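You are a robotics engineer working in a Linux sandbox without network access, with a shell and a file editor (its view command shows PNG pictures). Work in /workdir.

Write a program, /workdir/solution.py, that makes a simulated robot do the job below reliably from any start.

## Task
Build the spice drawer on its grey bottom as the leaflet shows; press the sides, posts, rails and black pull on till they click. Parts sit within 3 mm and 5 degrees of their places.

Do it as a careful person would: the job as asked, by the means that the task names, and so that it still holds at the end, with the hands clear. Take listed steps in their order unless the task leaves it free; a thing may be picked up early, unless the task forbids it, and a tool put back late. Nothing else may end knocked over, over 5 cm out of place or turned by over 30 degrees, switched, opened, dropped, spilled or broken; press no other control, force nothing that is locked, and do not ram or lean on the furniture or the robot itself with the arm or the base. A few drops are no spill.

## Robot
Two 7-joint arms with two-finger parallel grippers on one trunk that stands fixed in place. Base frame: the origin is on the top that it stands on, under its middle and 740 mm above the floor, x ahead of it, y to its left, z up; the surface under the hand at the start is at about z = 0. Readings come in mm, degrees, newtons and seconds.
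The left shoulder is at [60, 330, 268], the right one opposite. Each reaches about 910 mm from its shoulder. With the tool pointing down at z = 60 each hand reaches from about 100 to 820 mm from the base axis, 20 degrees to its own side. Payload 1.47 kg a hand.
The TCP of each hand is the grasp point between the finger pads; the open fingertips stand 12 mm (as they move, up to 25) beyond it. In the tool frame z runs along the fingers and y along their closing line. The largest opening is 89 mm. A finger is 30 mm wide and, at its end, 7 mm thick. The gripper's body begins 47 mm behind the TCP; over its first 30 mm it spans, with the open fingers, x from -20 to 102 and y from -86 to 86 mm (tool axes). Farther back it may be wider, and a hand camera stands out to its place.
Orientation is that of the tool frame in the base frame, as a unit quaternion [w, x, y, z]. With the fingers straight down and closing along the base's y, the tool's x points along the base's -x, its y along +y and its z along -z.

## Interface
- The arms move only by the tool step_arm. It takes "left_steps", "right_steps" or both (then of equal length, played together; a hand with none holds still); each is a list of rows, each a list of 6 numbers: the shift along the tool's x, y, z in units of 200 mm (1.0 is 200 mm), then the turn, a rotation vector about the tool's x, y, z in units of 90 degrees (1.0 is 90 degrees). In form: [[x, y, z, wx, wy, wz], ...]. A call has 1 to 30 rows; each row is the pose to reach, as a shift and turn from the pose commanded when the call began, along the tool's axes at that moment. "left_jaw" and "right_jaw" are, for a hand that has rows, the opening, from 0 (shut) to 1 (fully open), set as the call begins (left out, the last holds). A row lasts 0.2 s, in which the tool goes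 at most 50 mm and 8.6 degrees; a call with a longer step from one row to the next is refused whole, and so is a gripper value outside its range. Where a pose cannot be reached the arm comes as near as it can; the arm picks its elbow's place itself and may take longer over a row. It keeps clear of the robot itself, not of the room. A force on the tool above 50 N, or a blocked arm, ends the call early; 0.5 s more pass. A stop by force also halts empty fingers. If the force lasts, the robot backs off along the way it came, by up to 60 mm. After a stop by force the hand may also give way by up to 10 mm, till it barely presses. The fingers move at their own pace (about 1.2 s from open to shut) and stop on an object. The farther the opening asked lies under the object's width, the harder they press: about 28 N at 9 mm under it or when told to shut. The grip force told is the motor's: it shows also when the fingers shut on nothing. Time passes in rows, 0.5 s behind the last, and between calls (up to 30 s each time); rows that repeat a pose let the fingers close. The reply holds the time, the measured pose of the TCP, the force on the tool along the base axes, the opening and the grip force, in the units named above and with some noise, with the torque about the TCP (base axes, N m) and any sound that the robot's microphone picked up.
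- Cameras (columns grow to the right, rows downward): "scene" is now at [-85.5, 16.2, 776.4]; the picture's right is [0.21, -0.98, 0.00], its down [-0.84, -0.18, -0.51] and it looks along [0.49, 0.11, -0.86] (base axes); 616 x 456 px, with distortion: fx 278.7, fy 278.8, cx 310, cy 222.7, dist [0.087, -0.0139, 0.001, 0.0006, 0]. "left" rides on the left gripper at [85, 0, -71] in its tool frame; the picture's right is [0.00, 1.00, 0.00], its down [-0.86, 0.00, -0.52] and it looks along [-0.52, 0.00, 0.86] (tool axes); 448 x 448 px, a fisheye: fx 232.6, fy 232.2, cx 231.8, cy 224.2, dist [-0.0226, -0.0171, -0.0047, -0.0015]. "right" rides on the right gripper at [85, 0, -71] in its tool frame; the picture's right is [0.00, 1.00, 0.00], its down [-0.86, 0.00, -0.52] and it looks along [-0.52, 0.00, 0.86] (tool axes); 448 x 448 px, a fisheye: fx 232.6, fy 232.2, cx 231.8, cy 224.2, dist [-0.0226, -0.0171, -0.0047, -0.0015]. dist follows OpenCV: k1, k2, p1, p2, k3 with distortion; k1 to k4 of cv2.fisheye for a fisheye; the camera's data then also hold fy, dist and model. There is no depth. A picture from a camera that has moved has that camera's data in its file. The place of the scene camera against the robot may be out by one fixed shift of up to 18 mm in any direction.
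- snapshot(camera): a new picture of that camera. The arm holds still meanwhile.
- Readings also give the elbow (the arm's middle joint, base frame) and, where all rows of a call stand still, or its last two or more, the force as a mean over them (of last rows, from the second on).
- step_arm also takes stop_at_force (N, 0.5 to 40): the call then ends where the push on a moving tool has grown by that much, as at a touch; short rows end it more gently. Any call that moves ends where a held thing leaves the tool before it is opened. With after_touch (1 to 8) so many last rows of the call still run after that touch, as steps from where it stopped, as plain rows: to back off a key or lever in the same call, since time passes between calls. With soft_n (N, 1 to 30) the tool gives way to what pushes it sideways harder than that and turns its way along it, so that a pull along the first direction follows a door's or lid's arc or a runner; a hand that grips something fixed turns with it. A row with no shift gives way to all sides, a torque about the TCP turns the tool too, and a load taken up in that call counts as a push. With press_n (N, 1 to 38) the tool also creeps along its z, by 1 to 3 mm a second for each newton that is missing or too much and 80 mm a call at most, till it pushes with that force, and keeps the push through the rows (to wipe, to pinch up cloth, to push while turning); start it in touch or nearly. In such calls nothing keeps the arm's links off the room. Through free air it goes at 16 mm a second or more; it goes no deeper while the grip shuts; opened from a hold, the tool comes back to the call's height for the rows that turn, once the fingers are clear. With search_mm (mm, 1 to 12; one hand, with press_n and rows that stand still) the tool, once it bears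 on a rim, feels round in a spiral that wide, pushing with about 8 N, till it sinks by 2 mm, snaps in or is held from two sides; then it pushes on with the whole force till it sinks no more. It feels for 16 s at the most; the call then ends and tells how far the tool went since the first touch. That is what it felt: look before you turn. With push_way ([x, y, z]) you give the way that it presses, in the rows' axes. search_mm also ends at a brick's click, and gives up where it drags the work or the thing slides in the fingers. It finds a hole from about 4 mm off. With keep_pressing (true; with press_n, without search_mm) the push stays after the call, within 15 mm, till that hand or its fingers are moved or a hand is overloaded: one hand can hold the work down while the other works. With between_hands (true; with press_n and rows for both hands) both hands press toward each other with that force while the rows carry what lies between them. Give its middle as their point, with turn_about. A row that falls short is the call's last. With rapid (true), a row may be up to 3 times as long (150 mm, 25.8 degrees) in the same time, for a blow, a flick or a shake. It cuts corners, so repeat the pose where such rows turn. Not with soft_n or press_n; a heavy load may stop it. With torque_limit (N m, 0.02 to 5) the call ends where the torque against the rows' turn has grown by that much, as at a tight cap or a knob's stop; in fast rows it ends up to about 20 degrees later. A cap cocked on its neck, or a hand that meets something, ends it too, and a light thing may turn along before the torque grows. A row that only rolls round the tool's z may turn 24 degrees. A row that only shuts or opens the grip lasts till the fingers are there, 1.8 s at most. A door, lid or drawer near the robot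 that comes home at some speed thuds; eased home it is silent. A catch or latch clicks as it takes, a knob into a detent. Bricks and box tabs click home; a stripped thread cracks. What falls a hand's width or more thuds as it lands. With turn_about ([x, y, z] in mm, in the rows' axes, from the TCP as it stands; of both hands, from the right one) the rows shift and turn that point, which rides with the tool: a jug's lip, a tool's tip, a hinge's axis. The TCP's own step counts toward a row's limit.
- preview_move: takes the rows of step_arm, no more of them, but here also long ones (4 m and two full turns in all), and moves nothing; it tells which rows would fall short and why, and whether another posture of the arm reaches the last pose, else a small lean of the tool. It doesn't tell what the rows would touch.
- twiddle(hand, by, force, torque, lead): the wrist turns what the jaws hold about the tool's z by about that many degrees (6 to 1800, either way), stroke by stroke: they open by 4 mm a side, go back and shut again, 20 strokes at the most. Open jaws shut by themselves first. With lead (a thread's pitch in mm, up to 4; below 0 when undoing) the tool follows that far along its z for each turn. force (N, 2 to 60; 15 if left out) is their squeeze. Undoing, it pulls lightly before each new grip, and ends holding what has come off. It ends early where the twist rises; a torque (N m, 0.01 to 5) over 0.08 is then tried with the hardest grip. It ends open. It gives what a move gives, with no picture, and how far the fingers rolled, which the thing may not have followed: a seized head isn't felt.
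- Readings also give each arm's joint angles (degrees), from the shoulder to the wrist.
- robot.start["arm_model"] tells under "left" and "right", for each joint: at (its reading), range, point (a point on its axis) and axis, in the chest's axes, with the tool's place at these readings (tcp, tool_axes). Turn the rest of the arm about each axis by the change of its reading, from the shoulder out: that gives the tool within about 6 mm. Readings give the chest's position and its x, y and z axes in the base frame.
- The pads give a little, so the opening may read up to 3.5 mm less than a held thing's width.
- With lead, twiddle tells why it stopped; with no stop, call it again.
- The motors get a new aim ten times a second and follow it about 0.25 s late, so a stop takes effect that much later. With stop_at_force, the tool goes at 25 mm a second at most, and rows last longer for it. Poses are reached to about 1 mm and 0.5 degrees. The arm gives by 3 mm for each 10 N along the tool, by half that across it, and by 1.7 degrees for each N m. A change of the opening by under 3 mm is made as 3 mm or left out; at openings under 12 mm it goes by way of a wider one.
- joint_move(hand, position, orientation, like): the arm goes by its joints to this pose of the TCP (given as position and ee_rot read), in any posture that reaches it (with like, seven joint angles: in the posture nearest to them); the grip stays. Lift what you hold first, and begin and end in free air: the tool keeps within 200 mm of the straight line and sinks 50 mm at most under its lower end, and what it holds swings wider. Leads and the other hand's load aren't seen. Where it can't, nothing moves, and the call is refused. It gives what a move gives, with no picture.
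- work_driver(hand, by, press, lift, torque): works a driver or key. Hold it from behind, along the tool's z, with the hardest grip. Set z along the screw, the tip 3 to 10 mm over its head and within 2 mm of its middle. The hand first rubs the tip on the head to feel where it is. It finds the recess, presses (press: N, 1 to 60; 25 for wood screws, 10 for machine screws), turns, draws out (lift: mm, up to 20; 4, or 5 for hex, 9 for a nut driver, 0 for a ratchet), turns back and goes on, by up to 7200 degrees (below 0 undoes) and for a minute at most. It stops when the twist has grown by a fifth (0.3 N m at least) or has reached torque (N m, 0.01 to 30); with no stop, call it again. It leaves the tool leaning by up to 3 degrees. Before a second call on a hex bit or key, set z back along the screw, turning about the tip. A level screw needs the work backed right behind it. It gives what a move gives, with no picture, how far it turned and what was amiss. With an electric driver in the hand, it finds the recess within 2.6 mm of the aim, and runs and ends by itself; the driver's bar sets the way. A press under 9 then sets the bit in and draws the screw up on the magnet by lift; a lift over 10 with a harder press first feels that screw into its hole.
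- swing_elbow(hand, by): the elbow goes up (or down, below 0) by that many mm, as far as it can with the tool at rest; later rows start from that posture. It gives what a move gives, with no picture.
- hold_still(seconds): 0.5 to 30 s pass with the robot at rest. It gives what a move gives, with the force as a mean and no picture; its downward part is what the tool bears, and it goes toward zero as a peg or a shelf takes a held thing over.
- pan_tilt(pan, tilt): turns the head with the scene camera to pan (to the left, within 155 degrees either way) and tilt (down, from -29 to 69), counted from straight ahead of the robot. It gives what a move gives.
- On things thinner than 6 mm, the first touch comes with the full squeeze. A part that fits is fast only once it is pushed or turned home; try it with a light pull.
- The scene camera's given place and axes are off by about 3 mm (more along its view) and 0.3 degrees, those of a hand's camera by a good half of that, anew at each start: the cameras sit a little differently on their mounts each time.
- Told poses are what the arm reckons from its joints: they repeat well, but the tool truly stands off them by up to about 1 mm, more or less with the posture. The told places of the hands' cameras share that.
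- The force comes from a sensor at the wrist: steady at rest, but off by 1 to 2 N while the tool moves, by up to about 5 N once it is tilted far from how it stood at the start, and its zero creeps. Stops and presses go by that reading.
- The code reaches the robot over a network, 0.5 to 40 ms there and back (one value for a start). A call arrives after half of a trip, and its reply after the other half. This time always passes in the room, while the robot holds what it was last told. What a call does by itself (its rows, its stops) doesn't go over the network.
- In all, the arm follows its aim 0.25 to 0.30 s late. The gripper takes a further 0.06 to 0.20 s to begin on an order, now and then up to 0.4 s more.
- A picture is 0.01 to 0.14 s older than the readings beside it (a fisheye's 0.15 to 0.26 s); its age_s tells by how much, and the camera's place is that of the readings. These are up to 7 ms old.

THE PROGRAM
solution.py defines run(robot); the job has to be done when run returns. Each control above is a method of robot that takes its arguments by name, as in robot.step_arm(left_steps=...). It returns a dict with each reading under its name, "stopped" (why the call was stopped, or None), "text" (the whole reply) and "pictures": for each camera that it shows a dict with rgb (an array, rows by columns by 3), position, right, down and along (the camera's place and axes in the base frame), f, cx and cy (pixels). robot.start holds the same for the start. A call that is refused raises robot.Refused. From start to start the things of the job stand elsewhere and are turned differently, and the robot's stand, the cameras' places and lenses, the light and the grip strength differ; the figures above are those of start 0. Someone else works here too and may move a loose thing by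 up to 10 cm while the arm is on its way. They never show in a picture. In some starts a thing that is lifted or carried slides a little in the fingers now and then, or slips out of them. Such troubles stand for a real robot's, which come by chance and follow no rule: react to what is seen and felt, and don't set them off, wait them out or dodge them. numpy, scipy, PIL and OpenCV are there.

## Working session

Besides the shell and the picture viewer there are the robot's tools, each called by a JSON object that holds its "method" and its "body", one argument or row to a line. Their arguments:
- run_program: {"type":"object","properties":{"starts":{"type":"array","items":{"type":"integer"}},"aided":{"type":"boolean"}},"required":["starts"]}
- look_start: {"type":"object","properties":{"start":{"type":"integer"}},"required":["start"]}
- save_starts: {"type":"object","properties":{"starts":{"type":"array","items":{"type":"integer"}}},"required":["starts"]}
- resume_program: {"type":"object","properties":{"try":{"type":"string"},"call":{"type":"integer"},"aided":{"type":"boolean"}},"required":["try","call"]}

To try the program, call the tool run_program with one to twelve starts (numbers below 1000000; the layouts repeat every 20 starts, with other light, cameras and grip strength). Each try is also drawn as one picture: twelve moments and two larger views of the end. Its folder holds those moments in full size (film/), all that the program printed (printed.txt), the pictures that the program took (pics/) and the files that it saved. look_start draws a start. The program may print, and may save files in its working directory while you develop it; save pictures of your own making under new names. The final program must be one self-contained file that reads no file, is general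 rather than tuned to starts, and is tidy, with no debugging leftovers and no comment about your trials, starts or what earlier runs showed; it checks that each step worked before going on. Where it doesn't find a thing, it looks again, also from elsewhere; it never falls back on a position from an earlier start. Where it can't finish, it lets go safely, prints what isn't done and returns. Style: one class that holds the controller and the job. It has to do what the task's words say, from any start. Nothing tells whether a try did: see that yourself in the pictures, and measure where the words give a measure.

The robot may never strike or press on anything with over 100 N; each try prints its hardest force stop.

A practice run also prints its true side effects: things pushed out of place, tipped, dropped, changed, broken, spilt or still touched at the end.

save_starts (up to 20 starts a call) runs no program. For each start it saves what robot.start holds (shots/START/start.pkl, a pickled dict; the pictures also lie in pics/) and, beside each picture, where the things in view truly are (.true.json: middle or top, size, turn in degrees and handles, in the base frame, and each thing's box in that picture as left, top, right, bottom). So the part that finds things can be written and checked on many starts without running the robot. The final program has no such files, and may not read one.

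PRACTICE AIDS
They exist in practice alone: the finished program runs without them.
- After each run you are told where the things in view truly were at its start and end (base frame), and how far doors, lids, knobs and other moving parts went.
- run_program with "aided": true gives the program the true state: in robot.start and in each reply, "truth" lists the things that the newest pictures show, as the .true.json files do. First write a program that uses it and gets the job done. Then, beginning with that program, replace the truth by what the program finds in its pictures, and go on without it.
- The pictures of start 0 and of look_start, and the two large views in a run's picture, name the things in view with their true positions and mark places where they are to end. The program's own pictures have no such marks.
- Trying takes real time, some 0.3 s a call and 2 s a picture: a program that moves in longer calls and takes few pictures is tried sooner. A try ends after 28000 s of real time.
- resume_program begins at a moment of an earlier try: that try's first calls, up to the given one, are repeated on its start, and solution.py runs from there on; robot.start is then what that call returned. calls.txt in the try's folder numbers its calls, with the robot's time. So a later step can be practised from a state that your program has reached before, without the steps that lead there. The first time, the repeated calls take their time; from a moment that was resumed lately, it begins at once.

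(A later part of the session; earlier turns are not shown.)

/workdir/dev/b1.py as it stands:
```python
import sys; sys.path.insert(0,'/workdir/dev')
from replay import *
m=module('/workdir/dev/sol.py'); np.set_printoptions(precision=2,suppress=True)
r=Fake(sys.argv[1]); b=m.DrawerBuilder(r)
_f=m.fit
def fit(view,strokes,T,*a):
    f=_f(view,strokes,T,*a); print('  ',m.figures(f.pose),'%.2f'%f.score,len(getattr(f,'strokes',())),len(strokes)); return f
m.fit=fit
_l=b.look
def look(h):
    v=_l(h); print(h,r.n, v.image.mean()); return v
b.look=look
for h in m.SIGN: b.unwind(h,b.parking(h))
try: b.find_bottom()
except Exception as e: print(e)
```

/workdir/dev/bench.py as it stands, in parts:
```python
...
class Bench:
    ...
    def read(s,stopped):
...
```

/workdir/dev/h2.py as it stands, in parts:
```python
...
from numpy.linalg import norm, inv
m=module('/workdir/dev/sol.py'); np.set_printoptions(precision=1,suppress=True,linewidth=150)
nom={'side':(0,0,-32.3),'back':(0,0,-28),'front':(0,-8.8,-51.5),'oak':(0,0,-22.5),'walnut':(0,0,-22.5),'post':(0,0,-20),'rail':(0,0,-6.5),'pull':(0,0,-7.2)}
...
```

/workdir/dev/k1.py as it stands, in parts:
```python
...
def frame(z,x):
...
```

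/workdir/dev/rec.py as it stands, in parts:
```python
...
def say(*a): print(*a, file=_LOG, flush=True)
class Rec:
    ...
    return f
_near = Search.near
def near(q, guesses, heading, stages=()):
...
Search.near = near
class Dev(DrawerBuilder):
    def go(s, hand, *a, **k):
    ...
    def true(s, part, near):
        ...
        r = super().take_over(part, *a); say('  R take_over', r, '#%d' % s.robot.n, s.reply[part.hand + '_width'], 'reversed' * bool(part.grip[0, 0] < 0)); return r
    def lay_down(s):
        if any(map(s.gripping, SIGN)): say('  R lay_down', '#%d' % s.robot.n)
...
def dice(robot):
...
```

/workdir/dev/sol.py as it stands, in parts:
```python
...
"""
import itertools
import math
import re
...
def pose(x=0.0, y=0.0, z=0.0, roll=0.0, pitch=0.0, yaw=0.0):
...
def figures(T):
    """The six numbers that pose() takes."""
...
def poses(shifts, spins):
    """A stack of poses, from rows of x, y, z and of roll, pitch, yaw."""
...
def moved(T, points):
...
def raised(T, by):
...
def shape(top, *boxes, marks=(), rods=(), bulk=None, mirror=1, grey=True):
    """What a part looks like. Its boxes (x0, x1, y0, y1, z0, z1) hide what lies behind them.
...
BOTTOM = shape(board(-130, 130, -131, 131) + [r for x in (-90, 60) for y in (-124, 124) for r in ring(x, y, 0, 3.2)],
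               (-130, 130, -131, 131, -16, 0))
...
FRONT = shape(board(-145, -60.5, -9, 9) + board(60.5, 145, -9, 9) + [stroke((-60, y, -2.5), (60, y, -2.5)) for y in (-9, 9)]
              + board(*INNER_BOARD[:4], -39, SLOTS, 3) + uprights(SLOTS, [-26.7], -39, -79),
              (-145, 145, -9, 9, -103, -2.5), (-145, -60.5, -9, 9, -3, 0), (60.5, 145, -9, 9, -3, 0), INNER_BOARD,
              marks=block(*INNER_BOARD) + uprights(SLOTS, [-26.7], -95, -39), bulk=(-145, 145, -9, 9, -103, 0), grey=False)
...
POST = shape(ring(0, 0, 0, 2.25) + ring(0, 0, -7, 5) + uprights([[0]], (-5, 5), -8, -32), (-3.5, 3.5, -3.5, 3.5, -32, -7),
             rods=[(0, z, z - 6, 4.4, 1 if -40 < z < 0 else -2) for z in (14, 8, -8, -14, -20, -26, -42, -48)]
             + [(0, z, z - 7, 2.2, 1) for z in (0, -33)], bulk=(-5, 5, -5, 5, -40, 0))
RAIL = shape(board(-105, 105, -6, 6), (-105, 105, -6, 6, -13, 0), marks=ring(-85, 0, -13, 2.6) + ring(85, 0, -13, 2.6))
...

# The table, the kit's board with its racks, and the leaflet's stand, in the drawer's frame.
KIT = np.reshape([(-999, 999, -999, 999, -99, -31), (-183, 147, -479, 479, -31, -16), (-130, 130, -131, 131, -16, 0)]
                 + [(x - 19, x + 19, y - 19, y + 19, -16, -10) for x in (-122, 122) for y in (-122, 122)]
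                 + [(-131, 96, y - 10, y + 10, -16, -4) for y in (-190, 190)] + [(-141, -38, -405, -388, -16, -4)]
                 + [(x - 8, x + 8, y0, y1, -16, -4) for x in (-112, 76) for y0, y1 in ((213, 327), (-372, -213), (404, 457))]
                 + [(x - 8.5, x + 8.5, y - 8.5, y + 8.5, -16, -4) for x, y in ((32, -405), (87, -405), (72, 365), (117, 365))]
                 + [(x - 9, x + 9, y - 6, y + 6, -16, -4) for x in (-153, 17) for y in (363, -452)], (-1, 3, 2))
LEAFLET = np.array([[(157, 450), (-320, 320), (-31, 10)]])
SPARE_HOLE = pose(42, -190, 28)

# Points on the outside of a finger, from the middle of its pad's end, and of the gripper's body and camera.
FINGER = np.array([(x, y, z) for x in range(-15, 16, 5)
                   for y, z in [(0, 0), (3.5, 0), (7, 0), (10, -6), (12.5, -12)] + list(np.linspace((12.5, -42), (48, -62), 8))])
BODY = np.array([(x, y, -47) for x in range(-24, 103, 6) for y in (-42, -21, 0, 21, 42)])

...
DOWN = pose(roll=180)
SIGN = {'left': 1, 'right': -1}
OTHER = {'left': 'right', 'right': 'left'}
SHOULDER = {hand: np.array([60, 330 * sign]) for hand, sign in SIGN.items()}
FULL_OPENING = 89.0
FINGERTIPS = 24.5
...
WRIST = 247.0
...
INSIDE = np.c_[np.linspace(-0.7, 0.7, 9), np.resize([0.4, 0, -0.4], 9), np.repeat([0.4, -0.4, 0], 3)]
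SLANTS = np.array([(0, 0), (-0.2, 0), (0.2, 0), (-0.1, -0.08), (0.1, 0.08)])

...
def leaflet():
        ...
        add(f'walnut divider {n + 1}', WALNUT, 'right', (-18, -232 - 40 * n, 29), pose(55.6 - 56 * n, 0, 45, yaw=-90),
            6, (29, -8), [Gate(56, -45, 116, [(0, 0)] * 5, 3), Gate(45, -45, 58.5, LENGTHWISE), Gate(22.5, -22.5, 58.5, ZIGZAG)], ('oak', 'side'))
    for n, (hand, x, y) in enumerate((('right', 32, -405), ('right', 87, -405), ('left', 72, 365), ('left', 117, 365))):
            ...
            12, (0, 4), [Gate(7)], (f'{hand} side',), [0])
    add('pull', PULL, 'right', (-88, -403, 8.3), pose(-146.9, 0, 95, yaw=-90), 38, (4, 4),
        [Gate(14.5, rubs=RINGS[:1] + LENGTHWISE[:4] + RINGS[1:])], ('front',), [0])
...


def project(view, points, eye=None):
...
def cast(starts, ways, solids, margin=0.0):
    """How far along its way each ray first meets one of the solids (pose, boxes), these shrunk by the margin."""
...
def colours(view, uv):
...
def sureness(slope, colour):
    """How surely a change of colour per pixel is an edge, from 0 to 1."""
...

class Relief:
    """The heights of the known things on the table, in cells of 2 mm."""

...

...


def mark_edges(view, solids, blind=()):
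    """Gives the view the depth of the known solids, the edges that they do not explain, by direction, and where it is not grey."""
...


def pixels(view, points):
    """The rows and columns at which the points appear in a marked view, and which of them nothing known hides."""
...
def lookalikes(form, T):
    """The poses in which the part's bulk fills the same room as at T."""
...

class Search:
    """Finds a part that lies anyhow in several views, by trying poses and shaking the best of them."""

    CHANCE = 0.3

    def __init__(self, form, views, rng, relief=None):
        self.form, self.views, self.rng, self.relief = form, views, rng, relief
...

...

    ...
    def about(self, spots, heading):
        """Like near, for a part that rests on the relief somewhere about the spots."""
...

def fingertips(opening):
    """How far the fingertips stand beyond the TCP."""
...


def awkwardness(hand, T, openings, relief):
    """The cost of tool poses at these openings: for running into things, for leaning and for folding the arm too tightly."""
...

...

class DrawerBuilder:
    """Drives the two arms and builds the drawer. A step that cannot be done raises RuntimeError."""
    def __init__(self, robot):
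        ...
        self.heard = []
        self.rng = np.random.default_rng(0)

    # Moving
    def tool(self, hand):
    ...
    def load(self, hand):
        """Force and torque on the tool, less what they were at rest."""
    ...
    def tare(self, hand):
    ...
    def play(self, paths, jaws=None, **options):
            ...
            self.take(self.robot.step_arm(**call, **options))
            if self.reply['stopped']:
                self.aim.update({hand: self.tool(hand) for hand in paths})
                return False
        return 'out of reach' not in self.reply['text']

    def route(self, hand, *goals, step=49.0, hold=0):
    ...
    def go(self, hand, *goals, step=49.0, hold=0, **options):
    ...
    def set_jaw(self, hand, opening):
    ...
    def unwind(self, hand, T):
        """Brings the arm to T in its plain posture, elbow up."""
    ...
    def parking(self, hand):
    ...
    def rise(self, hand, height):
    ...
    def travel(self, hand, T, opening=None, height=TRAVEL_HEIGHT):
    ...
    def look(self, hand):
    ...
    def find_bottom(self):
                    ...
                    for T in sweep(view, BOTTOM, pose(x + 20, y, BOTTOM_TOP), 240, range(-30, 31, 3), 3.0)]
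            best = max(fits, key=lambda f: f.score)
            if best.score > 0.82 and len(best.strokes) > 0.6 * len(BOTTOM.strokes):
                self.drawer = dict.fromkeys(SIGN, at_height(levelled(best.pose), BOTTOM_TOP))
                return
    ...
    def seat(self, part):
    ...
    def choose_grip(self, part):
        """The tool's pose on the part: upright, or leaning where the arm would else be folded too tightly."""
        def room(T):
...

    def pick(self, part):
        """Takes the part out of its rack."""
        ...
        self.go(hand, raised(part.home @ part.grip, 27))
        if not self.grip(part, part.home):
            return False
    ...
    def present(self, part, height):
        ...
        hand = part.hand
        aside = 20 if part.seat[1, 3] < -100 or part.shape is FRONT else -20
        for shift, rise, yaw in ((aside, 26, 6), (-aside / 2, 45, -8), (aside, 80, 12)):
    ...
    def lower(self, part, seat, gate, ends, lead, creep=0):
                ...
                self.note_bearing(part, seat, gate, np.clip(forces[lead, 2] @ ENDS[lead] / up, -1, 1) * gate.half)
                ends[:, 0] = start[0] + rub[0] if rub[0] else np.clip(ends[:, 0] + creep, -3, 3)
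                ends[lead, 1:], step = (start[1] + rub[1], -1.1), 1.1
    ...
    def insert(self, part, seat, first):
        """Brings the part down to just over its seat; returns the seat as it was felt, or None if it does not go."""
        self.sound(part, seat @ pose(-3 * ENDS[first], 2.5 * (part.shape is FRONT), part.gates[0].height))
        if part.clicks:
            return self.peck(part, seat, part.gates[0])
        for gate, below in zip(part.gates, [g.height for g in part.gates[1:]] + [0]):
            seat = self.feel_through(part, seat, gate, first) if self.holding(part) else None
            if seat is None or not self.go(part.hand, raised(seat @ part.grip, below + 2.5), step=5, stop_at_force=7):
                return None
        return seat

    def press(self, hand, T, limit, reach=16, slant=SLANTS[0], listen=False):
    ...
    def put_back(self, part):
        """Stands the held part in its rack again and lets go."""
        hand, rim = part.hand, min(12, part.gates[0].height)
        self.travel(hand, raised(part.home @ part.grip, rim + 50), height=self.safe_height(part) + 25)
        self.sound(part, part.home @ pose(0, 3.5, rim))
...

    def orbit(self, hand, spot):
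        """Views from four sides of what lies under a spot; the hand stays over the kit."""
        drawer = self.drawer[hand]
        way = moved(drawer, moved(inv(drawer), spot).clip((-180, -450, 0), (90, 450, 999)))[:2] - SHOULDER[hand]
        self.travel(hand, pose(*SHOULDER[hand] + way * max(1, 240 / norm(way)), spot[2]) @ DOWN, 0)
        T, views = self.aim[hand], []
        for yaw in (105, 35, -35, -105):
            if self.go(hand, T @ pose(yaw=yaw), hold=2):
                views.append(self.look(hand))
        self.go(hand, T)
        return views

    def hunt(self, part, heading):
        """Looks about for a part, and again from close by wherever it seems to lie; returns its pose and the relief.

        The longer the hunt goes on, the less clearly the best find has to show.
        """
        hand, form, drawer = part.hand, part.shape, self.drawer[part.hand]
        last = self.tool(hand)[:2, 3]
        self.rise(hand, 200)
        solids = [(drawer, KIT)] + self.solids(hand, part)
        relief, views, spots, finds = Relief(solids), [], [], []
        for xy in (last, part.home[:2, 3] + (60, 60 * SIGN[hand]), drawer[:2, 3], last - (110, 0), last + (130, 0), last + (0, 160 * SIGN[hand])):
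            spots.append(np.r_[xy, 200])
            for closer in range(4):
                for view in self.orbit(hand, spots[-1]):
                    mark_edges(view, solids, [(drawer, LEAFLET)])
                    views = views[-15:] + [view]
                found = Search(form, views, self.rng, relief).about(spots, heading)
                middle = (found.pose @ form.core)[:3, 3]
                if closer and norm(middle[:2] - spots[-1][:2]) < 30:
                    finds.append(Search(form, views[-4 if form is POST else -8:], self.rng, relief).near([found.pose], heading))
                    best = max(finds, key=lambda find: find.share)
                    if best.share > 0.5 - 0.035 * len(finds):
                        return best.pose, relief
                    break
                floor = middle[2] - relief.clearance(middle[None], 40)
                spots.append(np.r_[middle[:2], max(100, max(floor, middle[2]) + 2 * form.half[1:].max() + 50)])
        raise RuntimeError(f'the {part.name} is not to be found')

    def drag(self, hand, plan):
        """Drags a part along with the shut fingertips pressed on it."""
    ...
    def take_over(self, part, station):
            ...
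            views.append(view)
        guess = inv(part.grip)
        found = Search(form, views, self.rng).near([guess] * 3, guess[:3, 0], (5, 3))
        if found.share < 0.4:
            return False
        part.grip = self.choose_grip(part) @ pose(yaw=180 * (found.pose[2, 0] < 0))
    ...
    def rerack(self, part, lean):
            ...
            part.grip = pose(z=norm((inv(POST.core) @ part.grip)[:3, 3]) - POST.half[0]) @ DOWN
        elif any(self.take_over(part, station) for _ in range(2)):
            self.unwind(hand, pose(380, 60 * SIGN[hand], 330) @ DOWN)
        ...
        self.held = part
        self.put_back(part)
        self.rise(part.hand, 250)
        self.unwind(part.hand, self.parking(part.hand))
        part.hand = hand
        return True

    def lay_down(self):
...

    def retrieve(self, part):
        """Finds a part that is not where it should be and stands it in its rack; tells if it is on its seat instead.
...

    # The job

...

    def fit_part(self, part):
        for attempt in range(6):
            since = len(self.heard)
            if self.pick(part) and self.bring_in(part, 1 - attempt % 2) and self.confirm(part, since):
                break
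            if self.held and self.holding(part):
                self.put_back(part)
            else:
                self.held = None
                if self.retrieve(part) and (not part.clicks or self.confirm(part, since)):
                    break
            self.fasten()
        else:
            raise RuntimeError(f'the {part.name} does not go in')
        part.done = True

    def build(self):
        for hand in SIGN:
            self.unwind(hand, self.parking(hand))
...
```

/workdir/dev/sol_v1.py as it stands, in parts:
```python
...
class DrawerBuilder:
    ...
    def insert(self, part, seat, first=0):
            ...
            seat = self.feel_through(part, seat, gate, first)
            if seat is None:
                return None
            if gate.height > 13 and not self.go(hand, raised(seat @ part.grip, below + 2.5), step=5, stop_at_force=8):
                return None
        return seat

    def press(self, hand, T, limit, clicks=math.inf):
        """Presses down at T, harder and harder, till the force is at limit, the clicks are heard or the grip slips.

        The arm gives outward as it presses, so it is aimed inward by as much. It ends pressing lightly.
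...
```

```bash
cd /workdir; cp dev/sol.py dev/sol_v8.py; cat > dev/ed1.py <<'E'
import re
p='/workdir/dev/sol.py'; s=open(p).read()
def rep(a,b,n=1):
    global s
    assert s.count(a)==n,(s.count(a),a); s=s.replace(a,b)
def between(a,b,new):
    global s
    i=s.index(a); j=s.index(b,i); s=s[:i]+new+s[j:]

rep("# The table, the kit's board with its racks, and the leaflet's stand, in the drawer's frame.",
    "# The table and the kit's board with its racks, the leaflet's stand, and spare places for parts, in the drawer's frame.")
rep("SPARE_HOLE = pose(42, -190, 28)\n", """SPARE_HOLE = pose(42, -190, 28)
RAIL_REST = {'left': pose(-18, 252, 9), 'right': pose(-18, -252, 9)}

# The feet of the arms and of the head, in the base frame.
TRUNK = np.array([[(-20, 130), (y - 70, y + 70), (0, 200)] for y in (-330, 0, 330)])
""")
rep("SLANTS = np.array", "CHANCE = 0.3\nRANDOM = np.random.default_rng(0)\nSLANTS = np.array")
rep("[(0, 0)] * 5, 3)", "[(0, 0)] * 16, 3)")
rep("38, (4, 4),", "38, (10, 4),")

between("class Relief:", "def mark_edges", '''def clutter(view, T):
    """How much of the bottom's face shows edges, if it lies at T."""
    x, y = np.mgrid[-114:115:3, -114:115:3]
    flat = colours(view, project(view, moved(T, np.stack([x, y, 0 * x], -1).reshape(-1, 3)).reshape(*x.shape, 3)))
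    return sureness(np.hypot(*norm(np.gradient(flat, axis=(0, 1)), axis=-1)), flat).mean()


def survey(solids, drawer):
    """The relief: the heights of the known things on the table, in cells of 2 mm, with these grown sideways by so much."""
    x, y = np.mgrid[0:700:2, -700:900:2]
    heights = np.float32(200 - cast(np.stack([x, y, 0 * x + 200], -1), np.array([0, 0, -1]), solids))
    maps = {grown: (cv2.dilate if grown > 0 else cv2.erode)(heights, np.ones((abs(grown) + 1,) * 2)) for grown in (-2, 0, 2, 4, 40)}
    return Record(maps=maps, middle=drawer[1, 3])


def clearance(relief, points, grown):
    """How high the lowest of the points is over the relief."""
    i, j = np.rint(points[..., 0] / 2).astype(int), np.rint(points[..., 1] / 2 + 350).astype(int)
    return (points[..., 2] - relief.maps[grown][i.clip(0, 349), j.clip(0, 799)]).min(-1)


''')

between("class Search:", "def fingertips", '''def blur_edges(view, width):
    """Gives a marked view the worth of an edge at each place and direction, which is nil where one shows by chance."""
    def soft(image):
        return cv2.GaussianBlur(np.float32(image), (0, 0), width)

    view.worth = np.float16(np.minimum([2.5 * width * soft(edges) for edges in view.edges], 1) - CHANCE * (1 - soft(view.known)))


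def evidence(form, views, T, every=1):
    """For each pose: how many more of the part's edge points show than would by chance, and how many are in sight."""
    points, ways, radii, weights = (a[::every] for a in (form.points, form.ways, form.radii, form.weights))
    axis, way = moved(T, points), ways @ np.swapaxes(T[:, :3, :3], 1, 2)
    total = count = 0
    for view in views:
        eye = view.eye[:3, 3]
        aside = np.cross(way, axis - eye)
        P = axis + aside * (radii / norm(aside, axis=-1))[..., None]
        along = project(view, P + way) - project(view, P)
        v, u, seen = pixels(view, P)
        hits = view.worth[np.rint(np.arctan2(along[..., 1], along[..., 0]) * 12 / np.pi).astype(int) % 12, v, u]
        if form is not POST:
            seen &= cast(points, (eye - axis) @ T[:, :3, :3], [(np.eye(4), form.boxes)], 0.5) > 1
        score = (seen * np.where(weights > 0, hits, np.maximum(hits, 0))) @ weights
        count = count + seen @ np.maximum(weights, 0)
        if form.grey:
            v, u, seen = pixels(view, moved(T @ form.core, INSIDE * form.half))
            score -= 0.8 * np.abs(score) * (seen * view.tinted[v, u]).sum(1) / (seen.sum(1) + 1)
        total = total + score
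    return total * every, count * every


def merit(form, views, relief, T, width):
    """The evidence, less for poses that float over the relief or sink into it."""
    every = min(int(width * 1.4), len(form.points) // 24) | 1
    score = np.concatenate([evidence(form, views, some, every)[0] for some in np.array_split(T, 1 + len(T) // 2000)])
    if relief:
        hull = moved(T, form.hull)
        off = np.maximum(-clearance(relief, hull, -2), clearance(relief, hull, 4))
        score -= 0.1 * np.abs(score) * np.clip(off - 2 - width, 0, 9)
    return score


def shake(form, views, relief, T, stages):
    """Improves the poses by random steps, in stages of (blur, poses kept, rounds); returns them best first, with their merits."""
    scale = np.r_[2.5, 1, 1, 57 / form.half[1:].max(), 57 / form.half[0], 57 / form.half[0]]
    for width, keep, rounds in stages:
        for view in views:
            blur_edges(view, width)
        score = merit(form, views, relief, T, width)
        best = np.argsort(-score)[:keep]
        T, score = T[best], score[best]
        for _ in range(rounds):
            tries = np.tile(T, (1 + 1500 // len(T), 1, 1))
            steps = RANDOM.normal(size=(len(tries), 6)) * scale * width * RANDOM.uniform(0, 1.6, (len(tries), 1))
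            steps *= RANDOM.random(steps.shape) < 0.6
            tries = tries @ form.core @ poses(steps[:, :3], steps[:, 3:]) @ inv(form.core)
            tries, scores = np.r_[T, tries], np.r_[score, merit(form, views, relief, tries, width)]
            best = scores.reshape(-1, len(T)).argmax(0) * len(T) + np.arange(len(T))
            T, score = tries[best], scores[best]
    return T[np.argsort(-score)], np.sort(score)[::-1]


def search_near(form, views, relief, guesses, heading, blurs=(1.5, 1)):
    """The best pose near the guesses or their lookalikes, and the share of the part's edges that show.

    Where the pictures cannot tell, the part is taken to point along the heading.
    """
    T = np.concatenate([lookalikes(form, guess) for guess in guesses])
    T, score = shake(form, views, relief, T, [(width, len(T), 10) for width in blurs])
    best = T[(score + 0.02 * np.abs(score) * (T[:, :3, 0] @ heading)).argmax()]
    total, count = evidence(form, views, best[None])
    return Record(pose=best, share=total[0] / (count[0] + 10) + CHANCE)


def search_about(form, views, relief, spots):
    """The likeliest poses of a part that rests on the relief somewhere about the spots."""
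    count = 40000
    anyhow = RANDOM.uniform(-1, 1, (count, 3)) * (180, min(85, 2700 / form.half[0]), 180)
    square = RANDOM.integers(0, 4, (count, 3)) * (90, 0, 90) + RANDOM.normal(size=(count, 3)) * (0, 0, 15)
    T = poses(RANDOM.choice(spots, count) + RANDOM.normal(size=(count, 3)) * (60, 70, 0),
              np.where(RANDOM.random((count, 3)) < (0.4, 0.3, 0.4), anyhow, square)) @ inv(form.core)
    T[:, 2, 3] -= np.concatenate([clearance(relief, moved(some, form.hull), -2) for some in np.array_split(T, 20)])
    return list(shake(form, views, relief, T, ((6, 2000, 6), (4, 700, 6), (2.5, 150, 8), (1.5, 30, 8)))[0][:4])


''')

between("def awkwardness", "class DrawerBuilder", '''def cramp(hand, T):
    """By how much tool poses fold the arm too tightly or come too near the other arm."""
    def distance(shoulder, behind):
        return norm((T[..., :3, 3] - behind * T[..., :3, 2])[..., :2] - SHOULDER[shoulder], axis=-1)

    return np.maximum(0, np.maximum(228 - distance(hand, WRIST), 198 - distance(OTHER[hand], 100)))


def awkwardness(hand, T, openings, relief):
    """The cost of tool poses at these openings: for running into things, leaning, cramping the arm and reaching out beyond the kit."""
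    points = [moved(T, BODY)]
    for opening, side in itertools.product(openings, (1, -1)):
        points.append(moved(T, (FINGER + np.c_[0 * opening, opening / 2, fingertips(opening)][:, None]) * (1, side, 1)))
    points = np.concatenate(points, 1)
    cost = sum(weight * np.clip(-clearance(relief, points, grown), 0, most) for grown, weight, most in ((0, 3, 30), (2, 1, 4), (4, 0.5, 4)))
    cost += np.degrees(np.arccos(-T[:, 2, 2].clip(-1, 1))) ** 2 / 250 + 2 * cramp(hand, T)
    cost += np.maximum(0, np.abs(T[:, 1, 3] - WRIST * T[:, 1, 2] - relief.middle) - 550)
    return cost + 999 * ((openings[0] > FULL_OPENING) | (T[:, 2, 2] > -0.5) | (T[:, 0, 0] < -0.5))


def plan_grasp(part, place, relief, missed=()):
    """The best of many random grasps across a part that lies at that place.

    A good one keeps clear of other things, goes deep, is square to the part, near its middle and upright,
    and is not one that has missed before. A post is taken by one end, to leave the other free.
    """
    form, count = part.shape, 6000
    core, half, rod = form.core, form.half, form is POST
    if form is FRONT and place[2, 1] < -0.6:
        core, half = pose(0, -18, -67), np.array([120, 9, 28])

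    def evenly(low, high):
        return RANDOM.uniform(low, high, count)

    def sometimes(limit):
        return evenly(-limit, limit) * (evenly(0, 1) < 0.6)

    face, flip, lean = RANDOM.integers(0, 4, count), RANDOM.integers(0, 2, count), np.abs(sometimes(22))
    skew, offset = (evenly(-45, 45), evenly(13, 17)) if rod else (sometimes(35), sometimes(0.4 * half[0]))
    slant = np.radians(np.abs(skew)) * (not rod)
    across, along = half[1 + face % 2], half[2 - face % 2]
    near = np.minimum(along, 8)
    width, spare, depth = 2 * (across * np.cos(slant) + near * np.sin(slant)), evenly(4, 22), evenly(3, 22)
    beyond = depth + across * np.sin(slant) - near * np.cos(slant) - fingertips(2 * across)
    X, Y, Z = np.eye(3)[:, None]
    pivot = core @ poses(0, 90 * face[:, None] * X) @ poses((near - along)[:, None] * Z, 180 * flip[:, None] * Z)
    square = poses(offset[:, None] * X, -lean[:, None] * Y) @ poses(beyond[:, None] * Z, np.zeros((count, 3)))
    T = place @ pivot @ poses(0, skew[:, None] * X) @ square
    cost = awkwardness(part.hand, T, (width + spare, 2 * across + 2), relief)
    cost += 16 * np.exp((5 * rod - depth) / 5) + 12 * np.exp(-spare / 6) + 10 * slant + lean / 8 + flip
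    cost += np.abs(offset) * (0.05 + form.half.prod() / 4e5)
    cost += sum(8 * np.exp(-norm(T[:, :3, 3] - M[:3, 3], axis=1) / 15 - norm(T[:, :3, :3] - M[:3, :3], axis=(1, 2))) for M in missed)
    best = cost.argmin()
    return Record(pose=T[best], opening=(width + spare)[best], width=2 * across[best], depth=depth[best], lean=lean[best],
                  slant=slant[best], grip=pivot[best] @ square[best], cost=cost[best])


def plan_drag(part, place, relief):
    """The best shift by which to drag a part to where it can be gripped, and the tool's pose with its tips on the part."""
    hull, over = moved(place, part.shape.hull), (place @ part.shape.core)[:3, 3] + (0, 0, 99)
    shifts = [shift for shift in RANDOM.uniform(-1, 1, (24, 3)) * (20, 40, 0)
              if clearance(relief, hull + np.linspace(0, shift, 9)[:, None], -2).min() > clearance(relief, hull, -2) - 3] or [np.zeros(3)]
    costs = [plan_grasp(part, pose(*shift) @ place, relief).cost + norm(shift) / 10 for shift in shifts]
    shift = shifts[np.argmin(costs)]
    top = over - (0, 0, cast(over[None], np.array([[0, 0, -1]]), [(place, part.shape.boxes)])[0])
    spins, aside = RANDOM.uniform(-1, 1, (4000, 3)) * (40, 20, 115), RANDOM.uniform(-12, 12, (4000, 1))
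    T = poses(top, spins) @ DOWN @ poses(aside * (1, 0, 0) - (0, 0, FINGERTIPS), 0 * spins)
    cost = sum(awkwardness(part.hand, pose(*share * shift[:2], 3) @ T, [np.zeros(1)], relief) for share in (0, 1)) + np.abs(aside[:, 0]) / 4
    return Record(pose=T[cost.argmin()], shift=shift, cost=min(costs) + cost.min() / 4)


''')
rep("        self.rng = np.random.default_rng(0)\n", "")
rep("""            if self.reply['stopped']:
                self.aim.update({hand: self.tool(hand) for hand in paths})
                return False
        return 'out of reach' not in self.reply['text']
""", """            if self.reply['stopped'] or 'out of reach' in self.reply['text']:
                self.aim.update({hand: self.tool(hand) for hand in paths})
                return False
        return True
""")
rep("""            best = max(fits, key=lambda f: f.score)
            if best.score > 0.82 and len(best.strokes) > 0.6 * len(BOTTOM.strokes):
""", """            best = max(fits, key=lambda f: f.score - clutter(view, f.pose))
            if best.score > 0.68 and clutter(view, best.pose) < 0.45 and len(best.strokes) > 0.6 * len(BOTTOM.strokes):
""")
between('''        """The tool's pose on the part: upright, or leaning''', "    def pick(", '''        """The tool's pose on the part: upright, or leaning where the arm would else be cramped."""
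        grips = [pose(part.grasp[0], 0, part.grasp[1] + 0.26 * abs(lean), pitch=lean) @ DOWN for lean in (0, 8, -8, 15, -15, 22)]
        return min(grips, key=lambda G: cramp(part.hand, np.array([part.home, self.seat(part)]) @ G).max())

    def grip(self, part):
        """Brings the open fingers over the part in its rack and shuts them; tells whether they have got it.

        If that pulls the hand sideways, the rack is not quite where it seemed, and the hand gives way.
        """
        hand, T = part.hand, part.home @ part.grip
        if self.go(hand, T, step=5, stop_at_force=8):
            self.tare(hand)
            self.set_jaw(hand, 0)
        if not self.holding(part):
            self.set_jaw(hand, part.width + 16)
            self.go(hand, raised(T, 40))
            return False
        slip = (self.tool(hand) - T)[:3, 3] @ part.home[:3, :3]
        self.held, part.grip = part, pose(slip[0], 0, slip[2]) @ part.grip
        if norm(self.load(hand)[:2]) > 3:
            part.home = part.home @ pose(y=slip[1])
            self.go(hand, part.home @ part.grip)
        return True

''')
rep("if not self.grip(part, part.home):", "if not self.grip(part):")
rep("aside = 20 if part.seat[1, 3] < -100 or part.shape is FRONT else -20", "aside = 20 if min(part.seat[:2, 3]) < -100 and part.seat[1, 3] < 100 else -20")
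rep("np.clip(ends[:, 0] + creep, -3, 3)", "np.clip(ends[:, 0] + creep, -9, 9)")
rep("""            if seat is None or not self.go(part.hand, raised(seat @ part.grip, below + 2.5), step=5, stop_at_force=7):
                return None
        return seat
""", """            if seat is None:
                return None
            if not self.go(part.hand, raised(seat @ part.grip, below + 2.5), step=5, stop_at_force=7):
                early = (self.tool(part.hand) - seat @ part.grip)[2, 3]
                if early > 18:
                    return None
                part.grip = raised(part.grip, early)
        return seat
""")
rep('''        """Brings the part down to just over its seat; returns the seat as it was felt, or None if it does not go."""''',
    '''        """Brings the part down to just over its seat; returns the seat as it was felt, or None if it does not go.

        A part that is deep in its slots and lands a little early has slid in the pads.
        """''')
rep('''        """Stands the held part in its rack again and lets go."""
        hand, rim = part.hand, min(12, part.gates[0].height)
''', '''        """Stands the held part in its rack again and lets go. A rail rests more safely across the dividers' empty racks."""
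        hand, rim = part.hand, min(12, part.gates[0].height)
        if part.shape is RAIL:
            part.home = self.drawer[hand] @ RAIL_REST[hand]
''')
between("    def orbit(", "    def drag(", '''    def orbit(self, hand, spot):
        """Views from four sides of what lies under a spot; the hand stays over the kit and clear of the shoulders."""
        drawer = self.drawer[hand]
        xy = moved(drawer, moved(inv(drawer), spot).clip((-180, -450, 0), (90, 450, 999)))[:2]
        for shoulder in SHOULDER.values():
            xy = shoulder + (xy - shoulder) * max(1, 240 / norm(xy - shoulder))
        self.travel(hand, pose(*xy, spot[2]) @ DOWN, 0)
        T, views = self.aim[hand], []
        for yaw in (105, 35, -35, -105):
            if self.go(hand, T @ pose(yaw=yaw), hold=2):
                views.append(self.look(hand))
        self.go(hand, T)
        return views

    def hunt(self, part, heading):
        """Looks about for a part, and again from close by wherever it seems to lie; returns its pose and the relief.

        A find has to show more clearly the farther it is from where the hand last was, and less so as the hunt goes on.
        """
        hand, form, drawer = part.hand, part.shape, self.drawer[part.hand]
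        last = self.tool(hand)[:2, 3]
        self.rise(hand, 200)
        solids = [(drawer, KIT), (np.eye(4), TRUNK)] + self.solids(hand, part)
        relief, views, spots, finds = survey(solids, drawer), [], [], []
        for xy in (last, part.home[:2, 3] + (60, 60 * SIGN[hand]), drawer[:2, 3], last - (110, 0), last + (130, 0), last + (0, 160 * SIGN[hand])):
            spots.append(np.r_[xy, 200])
            for closer in range(4):
                for view in self.orbit(hand, spots[-1]):
                    mark_edges(view, solids, [(drawer, LEAFLET), (np.eye(4), TRUNK)])
                    views = views[-15:] + [view]
                found = search_near(form, views, relief, search_about(form, views, relief, spots) + [part.home], heading)
                middle = (found.pose @ form.core)[:3, 3]
                if closer and norm(middle[:2] - spots[-1][:2]) < 30:
                    found = search_near(form, views[-4 if form is POST else -8:], relief, [found.pose], heading)
                    finds.append((found.share - norm(middle[:2] - last) / 3000, found.pose))
                    share, place = max(finds, key=lambda find: find[0])
                    if share > 0.47 - 0.035 * len(finds):
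                        return place, relief
                    break
                floor = middle[2] - clearance(relief, middle[None], 40)
                spots.append(np.r_[middle[:2], max(100, max(floor, middle[2]) + 2 * form.half[1:].max() + 50)])
        raise RuntimeError(f'the {part.name} is not to be found')

''')
rep("""        guess = inv(part.grip)
        found = Search(form, views, self.rng).near([guess] * 3, guess[:3, 0], (5, 3))
        if found.share < 0.4:
""", """        guess = inv(part.grip)
        found = search_near(form, views, None, [guess] * 3, guess[:3, 0], (5, 3, 1.5, 1))
        if found.share < 0.4 or not self.gripping(other):
""")
rep("elif any(self.take_over(part, station) for _ in range(2)):", "elif any(self.gripping(other) and self.take_over(part, station) for _ in range(2)):")
rep("""        self.put_back(part)
        self.rise(part.hand, 250)
        self.unwind(part.hand, self.parking(part.hand))
        part.hand = hand
        return True
""", """        try:
            self.put_back(part)
        finally:
            part.hand, self.held = hand, None
        return True
""")
between("    def retrieve(", "    # The job", '''    def fetch(self, part, place, relief, missed):
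        """One try at bringing a part from that place to its rack; tells whether it got there.

        If it lies too close to other things to be gripped well, it is only dragged into the open.
        """
        grasp = plan_grasp(part, place, relief, missed)
        if grasp.cost + 5 * len(missed) > 20:
            detour = plan_drag(part, place, relief)
            if detour.cost + 5 < grasp.cost:
                self.drag(part.hand, detour)
                return False
        missed.append(grasp.pose)
        return grasp.cost < 50 and self.snatch(part, grasp) and self.rerack(part, grasp.lean)

    def retrieve(self, part):
        """Looks for a part and works at it till it stands in its rack; tells if it is on its seat instead."""
        hand, form, missed = part.hand, part.shape, []
        heading = (self.tool(hand) @ inv(part.grip))[:3, 0]
        for _ in range(10):
            self.lay_down()
            place, relief = self.hunt(part, heading)
            heading = place[:3, 0]
            standing = form is POST and abs(place[2, 2]) > 0.95
            if standing:
                place = pose(*(place @ POST.core)[:3, 3] + (0, 0, POST.half[0]))
            to_seat, to_rack = (min((figures(inv(goal) @ T) for T in lookalikes(form, place)), key=lambda q: norm(q[3:]))
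                                for goal in (self.seat(part), part.home))
            if np.all(np.abs(to_seat) < (3, 3, 3, 6, 2, 2)):
                part.place = self.seat(part)
                return True
            if standing or np.all(np.abs(to_rack) < (25, 3, 3, 8, 1.5, 2)):
                part.home = part.place = place if standing else part.home @ pose(to_rack[0])
                return False
            with contextlib.suppress(RuntimeError, self.robot.Refused):
                if self.fetch(part, place, relief, missed) and form is POST:
                    return False
        raise RuntimeError(f'the {part.name} cannot be picked up')

''')
rep("import itertools\n", "import contextlib\nimport itertools\n")
between("    def fit_part(", "    def build(", '''    def fit_part(self, part):
        """Gets one part in. After each try that fails, the part is gripped afresh from its rack."""
        for attempt in range(6):
            since = len(self.heard)
            if self.pick(part) and self.bring_in(part, 1 - attempt % 2) and self.confirm(part, since):
                break
            racked = self.held and self.holding(part)
            if racked:
                self.put_back(part)
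            self.held = None
            if not (racked and part.shape is POST) and self.retrieve(part) and (not part.clicks or self.confirm(part, since)):
                break
            self.fasten()
        else:
            raise RuntimeError(f'the {part.name} does not go in')
        part.done = True

''')
open(p,'w').write(s)

p='/workdir/dev/rec.py'; s=open(p).read()
between("_near = Search.near", "class Dev(", '''_near = search_near
def search_near(form, views, relief, guesses, *a):
    f = _near(form, views, relief, guesses, *a); b, part = NOW; C = f.pose @ form.core
    if relief: say('  R   found', figures(inv(b.drawer[part.hand]) @ C).round(), 'share %.2f' % f.share, b.true(part, C[:3, 3]))
    else: say('  R   in hand', figures(inv(guesses[0] @ form.core) @ C).round(1), 'share %.2f' % f.share)
    return f
''')
rep("    def lay_down(s):", """    def fetch(s, *a):
        try: return super().fetch(*a)
        except Exception as e: say('  R EXC', repr(e)); raise
    def lay_down(s):""")
open(p,'w').write(s)
E
python dev/ed1.py && python -m pyflakes dev/sol.py 2>&1 | head; cat dev/mock.py
```

```text
python3.13: No module named pyflakes
"""Dry run of the recovery on a robot that only tracks poses."""
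from cases import *
import kin, replay, copy, warnings
warnings.filterwarnings('ignore')
m=mod('sol.py'); Rot=m.Rotation
start,calls=replay.load('032_start100'); PIC=next(o for n,k,o in calls if n=='snapshot')['pictures']; PIC=list(PIC.values())[0]
class Mock:
    class Refused(Exception): pass
    def __init__(s): s.start=dict(start); s.T={}; s.w={'left':89,'right':89}; s.q={h:np.array(start[h+'_joint angles']) for h in m.SIGN}; s.hold={}; s.j={}; s.n=0
    def out(s):
        o=dict(start,stopped=None,text='',time_s=s.n); s.n+=1
        for h,T in s.T.items():
            o[h+'_position']=T[:3,3].tolist(); o[h+'_ee_rot']=np.roll(Rot.from_matrix(T[:3,:3]).as_quat(),1).tolist(); o[h+'_width']=s.w[h]; o[h+'_finger_force']=28*(s.j.get(h)==0 and s.w[h]>0); o[h+'_joint angles']=s.q[h]
        return o
    def reach(s,h,T,q0,tag):
        q,e=kin.ik(h,T[:3,3],T[:3,:3],np.array(q0,float)); s.q[h]=q
        if e>3 or tag=='jm': print('   ',tag,sys._getframe(3).f_code.co_name,sys._getframe(4).f_code.co_name,h,m.figures(T).round(),q.round(),'UNREACHED %.0f'%e if e>3 else '')
    def step_arm(s,**k):
        for h in m.SIGN:
            if h+'_steps' in k:
                prev=T0=s.T[h]
                for r in k[h+'_steps']:
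                    D=m.pose(*np.array(r[:3])*200); D[:3,:3]=Rot.from_rotvec(np.array(r[3:])*90,degrees=True).as_matrix(); T=T0@D
                    d=m.inv(prev)@T; v=Rot.from_matrix(d[:3,:3]).as_rotvec(degrees=True)
                    assert m.norm(d[:3,3])<50 and (m.norm(v)<8.6 or m.norm(v[:2])<.01 and m.norm(d[:3,3])<.01 and m.norm(v)<24),(d,v); prev=T
                s.T[h]=T; s.reach(h,T,s.q[h],'row')
                if h+'_jaw' in k: s.j[h]=k[h+'_jaw']; s.w[h]=max(k[h+'_jaw']*89,s.hold.get(h,0))
        return s.out()
    def joint_move(s,hand,position,orientation,like):
        T=m.pose(*position); T[:3,:3]=Rot.from_quat(np.roll(orientation,-1)).as_matrix(); s.T[hand]=T; s.reach(hand,T,like,'jm'); return s.out()
    def snapshot(s,camera):
        E=s.T[camera]@m.pose(85,0,-71); R=E[:3,:3]
        return dict(pictures={camera:dict(PIC,position=E[:3,3],right=R@(0,1,0),down=R@(-.86,0,-.52),along=R@(-.52,0,.86))})
for name,place in (('left side',m.pose(-10,230,3,roll=90,yaw=10)),('back',m.pose(-10,-400,2,roll=-90,yaw=170)),('post 1',m.pose(60,-300,-11,pitch=90,yaw=40)),('pull',m.pose(-130,-300,-16,roll=180,yaw=-10))):
    r=Mock(); b=m.DrawerBuilder(r); b.drawer=dict.fromkeys(m.SIGN,m.pose(323,70,31))
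    for h in m.SIGN: b.unwind(h,b.parking(h))
    for p in b.parts: p.home=p.place=b.drawer['left']@p.rack
    part=next(p for p in b.parts if p.name==name)
    for p in b.parts[:b.parts.index(part)] if 0 else []: pass
    for p in b.parts:
        if p is part: break
        p.done=True; p.place=b.seat(p)
    part.grip=b.choose_grip(part); place=b.drawer['left']@place; print(name)
    def about(q,spots,heading): return m.Record(pose=place,share=.6)
    _n=getattr(m.Search,'_n',m.Search.near); m.Search._n=_n
    def near(q,g,h,st=()):
        if name=='pull': _n(q,g,h,st)
        return m.Record(pose=g[0],share=.6)
    m.Search.about,m.Search.near=about,near
    sn=b.snatch
    def snatch(part,g):
        print('  grasp',m.figures(g.pose).round(),g.cost,g.width,g.opening,g.depth,g.lean); r.hold={part.hand:g.width,m.OTHER[part.hand]:part.width}; o=sn(part,g); r.hold[part.hand]=part.width; return o
    b.snatch=snatch
    print(b.retrieve(part),r.n)
r.hold={"right":20}; b.set_jaw("right",0); b.lay_down()
```

```bash
cd /workdir; python - <<'E'
p='dev/sol.py'; s=open(p).read()
s=s.replace("min(part.seat[:2, 3]) < -100 and part.seat[1, 3] < 100 else","min(part.seat[:2, 3]) < -100 else").replace("if early > 18:","if early > 12:")
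open(p,'w').write(s)
p='dev/mock.py'; s=open(p).read()
i=s.index("    def about("); j=s.index("    sn=b.snatch")
s=s[:i]+'''    state={'p':place}
    _n=getattr(m,'_n',m.search_near); m._n=_n
    def near(form,views,relief,g,h,*a):
        if name=='pull': _n(form,views,relief,g,h,*a)
        return m.Record(pose=g[0],share=.6)
    m.search_about,m.search_near=(lambda *a:[state['p']]),near
    pb=b.put_back
    def put_back(part): pb(part); state['p']=part.home; r.hold={}
    b.put_back=put_back
'''+s[j:]
open(p,'w').write(s)
E
cat > dev/lint.py <<'E'
import ast,sys,builtins
src=open(sys.argv[1]).read(); t=ast.parse(src)
defs=[n.name for n in ast.walk(t) if isinstance(n,(ast.FunctionDef,ast.ClassDef))]
used={n.id for n in ast.walk(t) if isinstance(n,ast.Name) and isinstance(n.ctx,ast.Load)}|{n.attr for n in ast.walk(t) if isinstance(n,ast.Attribute)}
stored={n.id for n in ast.walk(t) if isinstance(n,ast.Name) and isinstance(n.ctx,ast.Store)}
imp={(a.asname or a.name).split('.')[0] for n in ast.walk(t) if isinstance(n,(ast.Import,ast.ImportFrom)) for a in n.names}
args={a.arg for n in ast.walk(t) if isinstance(n,ast.arguments) for a in n.args+n.kwonlyargs+[x for x in (n.vararg,n.kwarg) if x]}
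exc={n.name for n in ast.walk(t) if isinstance(n,ast.ExceptHandler)}
print('unused',[d for d in set(defs)|stored|imp if d not in used])
print('undefined',{n.id for n in ast.walk(t) if isinstance(n,ast.Name) and isinstance(n.ctx,ast.Load)}-set(defs)-stored-imp-args-exc-set(dir(builtins)))
print('lines',src.count('\n'),'longest',max(map(len,src.split('\n'))),'over 130:',sum(len(l)>130 for l in src.split('\n')))
E
python dev/lint.py dev/sol.py; cd dev; timeout 500 python mock.py 2>&1 | grep -v "^    jm" | cut -c1-150 | tail -20; cd ..; python dev/b1.py 035_start162 | tail -3
```

```text
unused ['_', '__init__']
undefined set()
lines 1338 longest 147 over 130: 18
  grasp [ 327. -304.   37.  180.    0.  -10.] 3.096801577787179 56.0 71.41367799242175 21.547710482685794 0.0
    row travel orbit right [ 305. -282.  200.  180.    0.    0.] [  11.  -45.   -0.  159.    0.   67. -169.] UNREACHED 942
    row go orbit right [ 305. -282.  200.  180.    0.  -35.] [ 172. -113.  -12.  127.  -26.  168. -172.] UNREACHED 101
    row go orbit right [ 305. -282.  200.  180.    0.   35.] [ 172. -113.  -12.  121.   37.  175. -172.] UNREACHED 186
    row go orbit right [ 305. -282.  200.  180.    0.  105.] [ 172. -113.  -12.  116.  110.  175. -172.] UNREACHED 261
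    row go orbit right [ 305. -282.  200.  180.    0.    0.] [ 172. -113.  -11.  122.    5.  175. -172.] UNREACHED 138
    row travel orbit right [ 305. -282.  166.  180.    0.    0.] [ 172. -113.  -11.  122.    5.  175. -172.] UNREACHED 165
    row go orbit right [ 305. -282.  166.  180.    0. -105.] [ 108. -113.  -51.  153.  -65.  129. -172.] UNREACHED 11
    row go orbit right [ 305. -282.  166.  180.    0.  -35.] [ 172. -113.  -15.  129.  -28.  167. -172.] UNREACHED 132
    row go orbit right [ 305. -282.  166.  180.    0.   35.] [ 172. -113.  -11.  121.   36.  175. -172.] UNREACHED 208
    row go orbit right [ 305. -282.  166. -180.    0.  105.] [ 172. -113.  -10.  113.  112.  175. -172.] UNREACHED 278
    row go orbit right [ 305. -282.  166.  180.    0.    0.] [ 172. -113.  -11.  122.    5.  175. -172.] UNREACHED 165
False 74
post 1
Traceback (most recent call last):
  File "/workdir/dev/mock.py", line 57, in <module>
    print(b.retrieve(part),r.n)
          ~~~~~~~~~~^^^^^^
  File "<string>", line 1283, in retrieve
RuntimeError: the post 1 cannot be picked up
   [337.41 -94.43  28.93  -0.08  -0.03  -0.04] 0.58 129 138
   [352.62 168.24  31.95  -0.06   0.21   0.13] 0.55 138 138
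   [ 295.48 -116.57   31.41    0.06    0.04   -9.  ] 0.42 130 138
```

```bash
cd /workdir; python - <<'E'
p='dev/sol.py'; s=open(p).read()
a="""            self.put_back(part)
        finally:
"""
assert a in s
s=s.replace(a,"""            self.put_back(part)
            self.rise(part.hand, 250)
            self.unwind(part.hand, pose(*part.home[:2, 3], 250) @ DOWN)
        finally:
""")
open(p,'w').write(s)
E
sed -i 's/m.pose(60,-300,-11/m.pose(20,-290,-11/' dev/mock.py; cd dev; timeout 500 python mock.py 2>&1 | grep -v "^    jm" | cut -c1-150 | tail -20; cd ..
cat > dev/x9.py <<'E'

def run(robot):
    dice(robot); b = Dev(Rec(robot))
    b.run()
E
cat dev/sol.py dev/rec.py dev/x9.py > solution.py
```

```text
left side
  grasp [280. 323.  42. 180.   2.  10.] 6.523389247568309 56.0 73.46440510021515 18.39734347660019 1.786317921190843
False 75
back
  grasp [ 327. -304.   37.  180.    0.  -10.] 3.096801577787179 56.0 71.41367799242175 21.547710482685794 0.0
False 76
post 1
  grasp [ 339. -223.   40.  179.   -0.   40.] 8.821782218098276 10.0 25.30073891670258 9.833022660503287 0.0
False 49
pull
  grasp [ 185. -229.   40.  180.   21.  -10.] 13.46784958543725 38.0 50.67003528956994 10.140514090783567 21.039661140459696
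False 76
```

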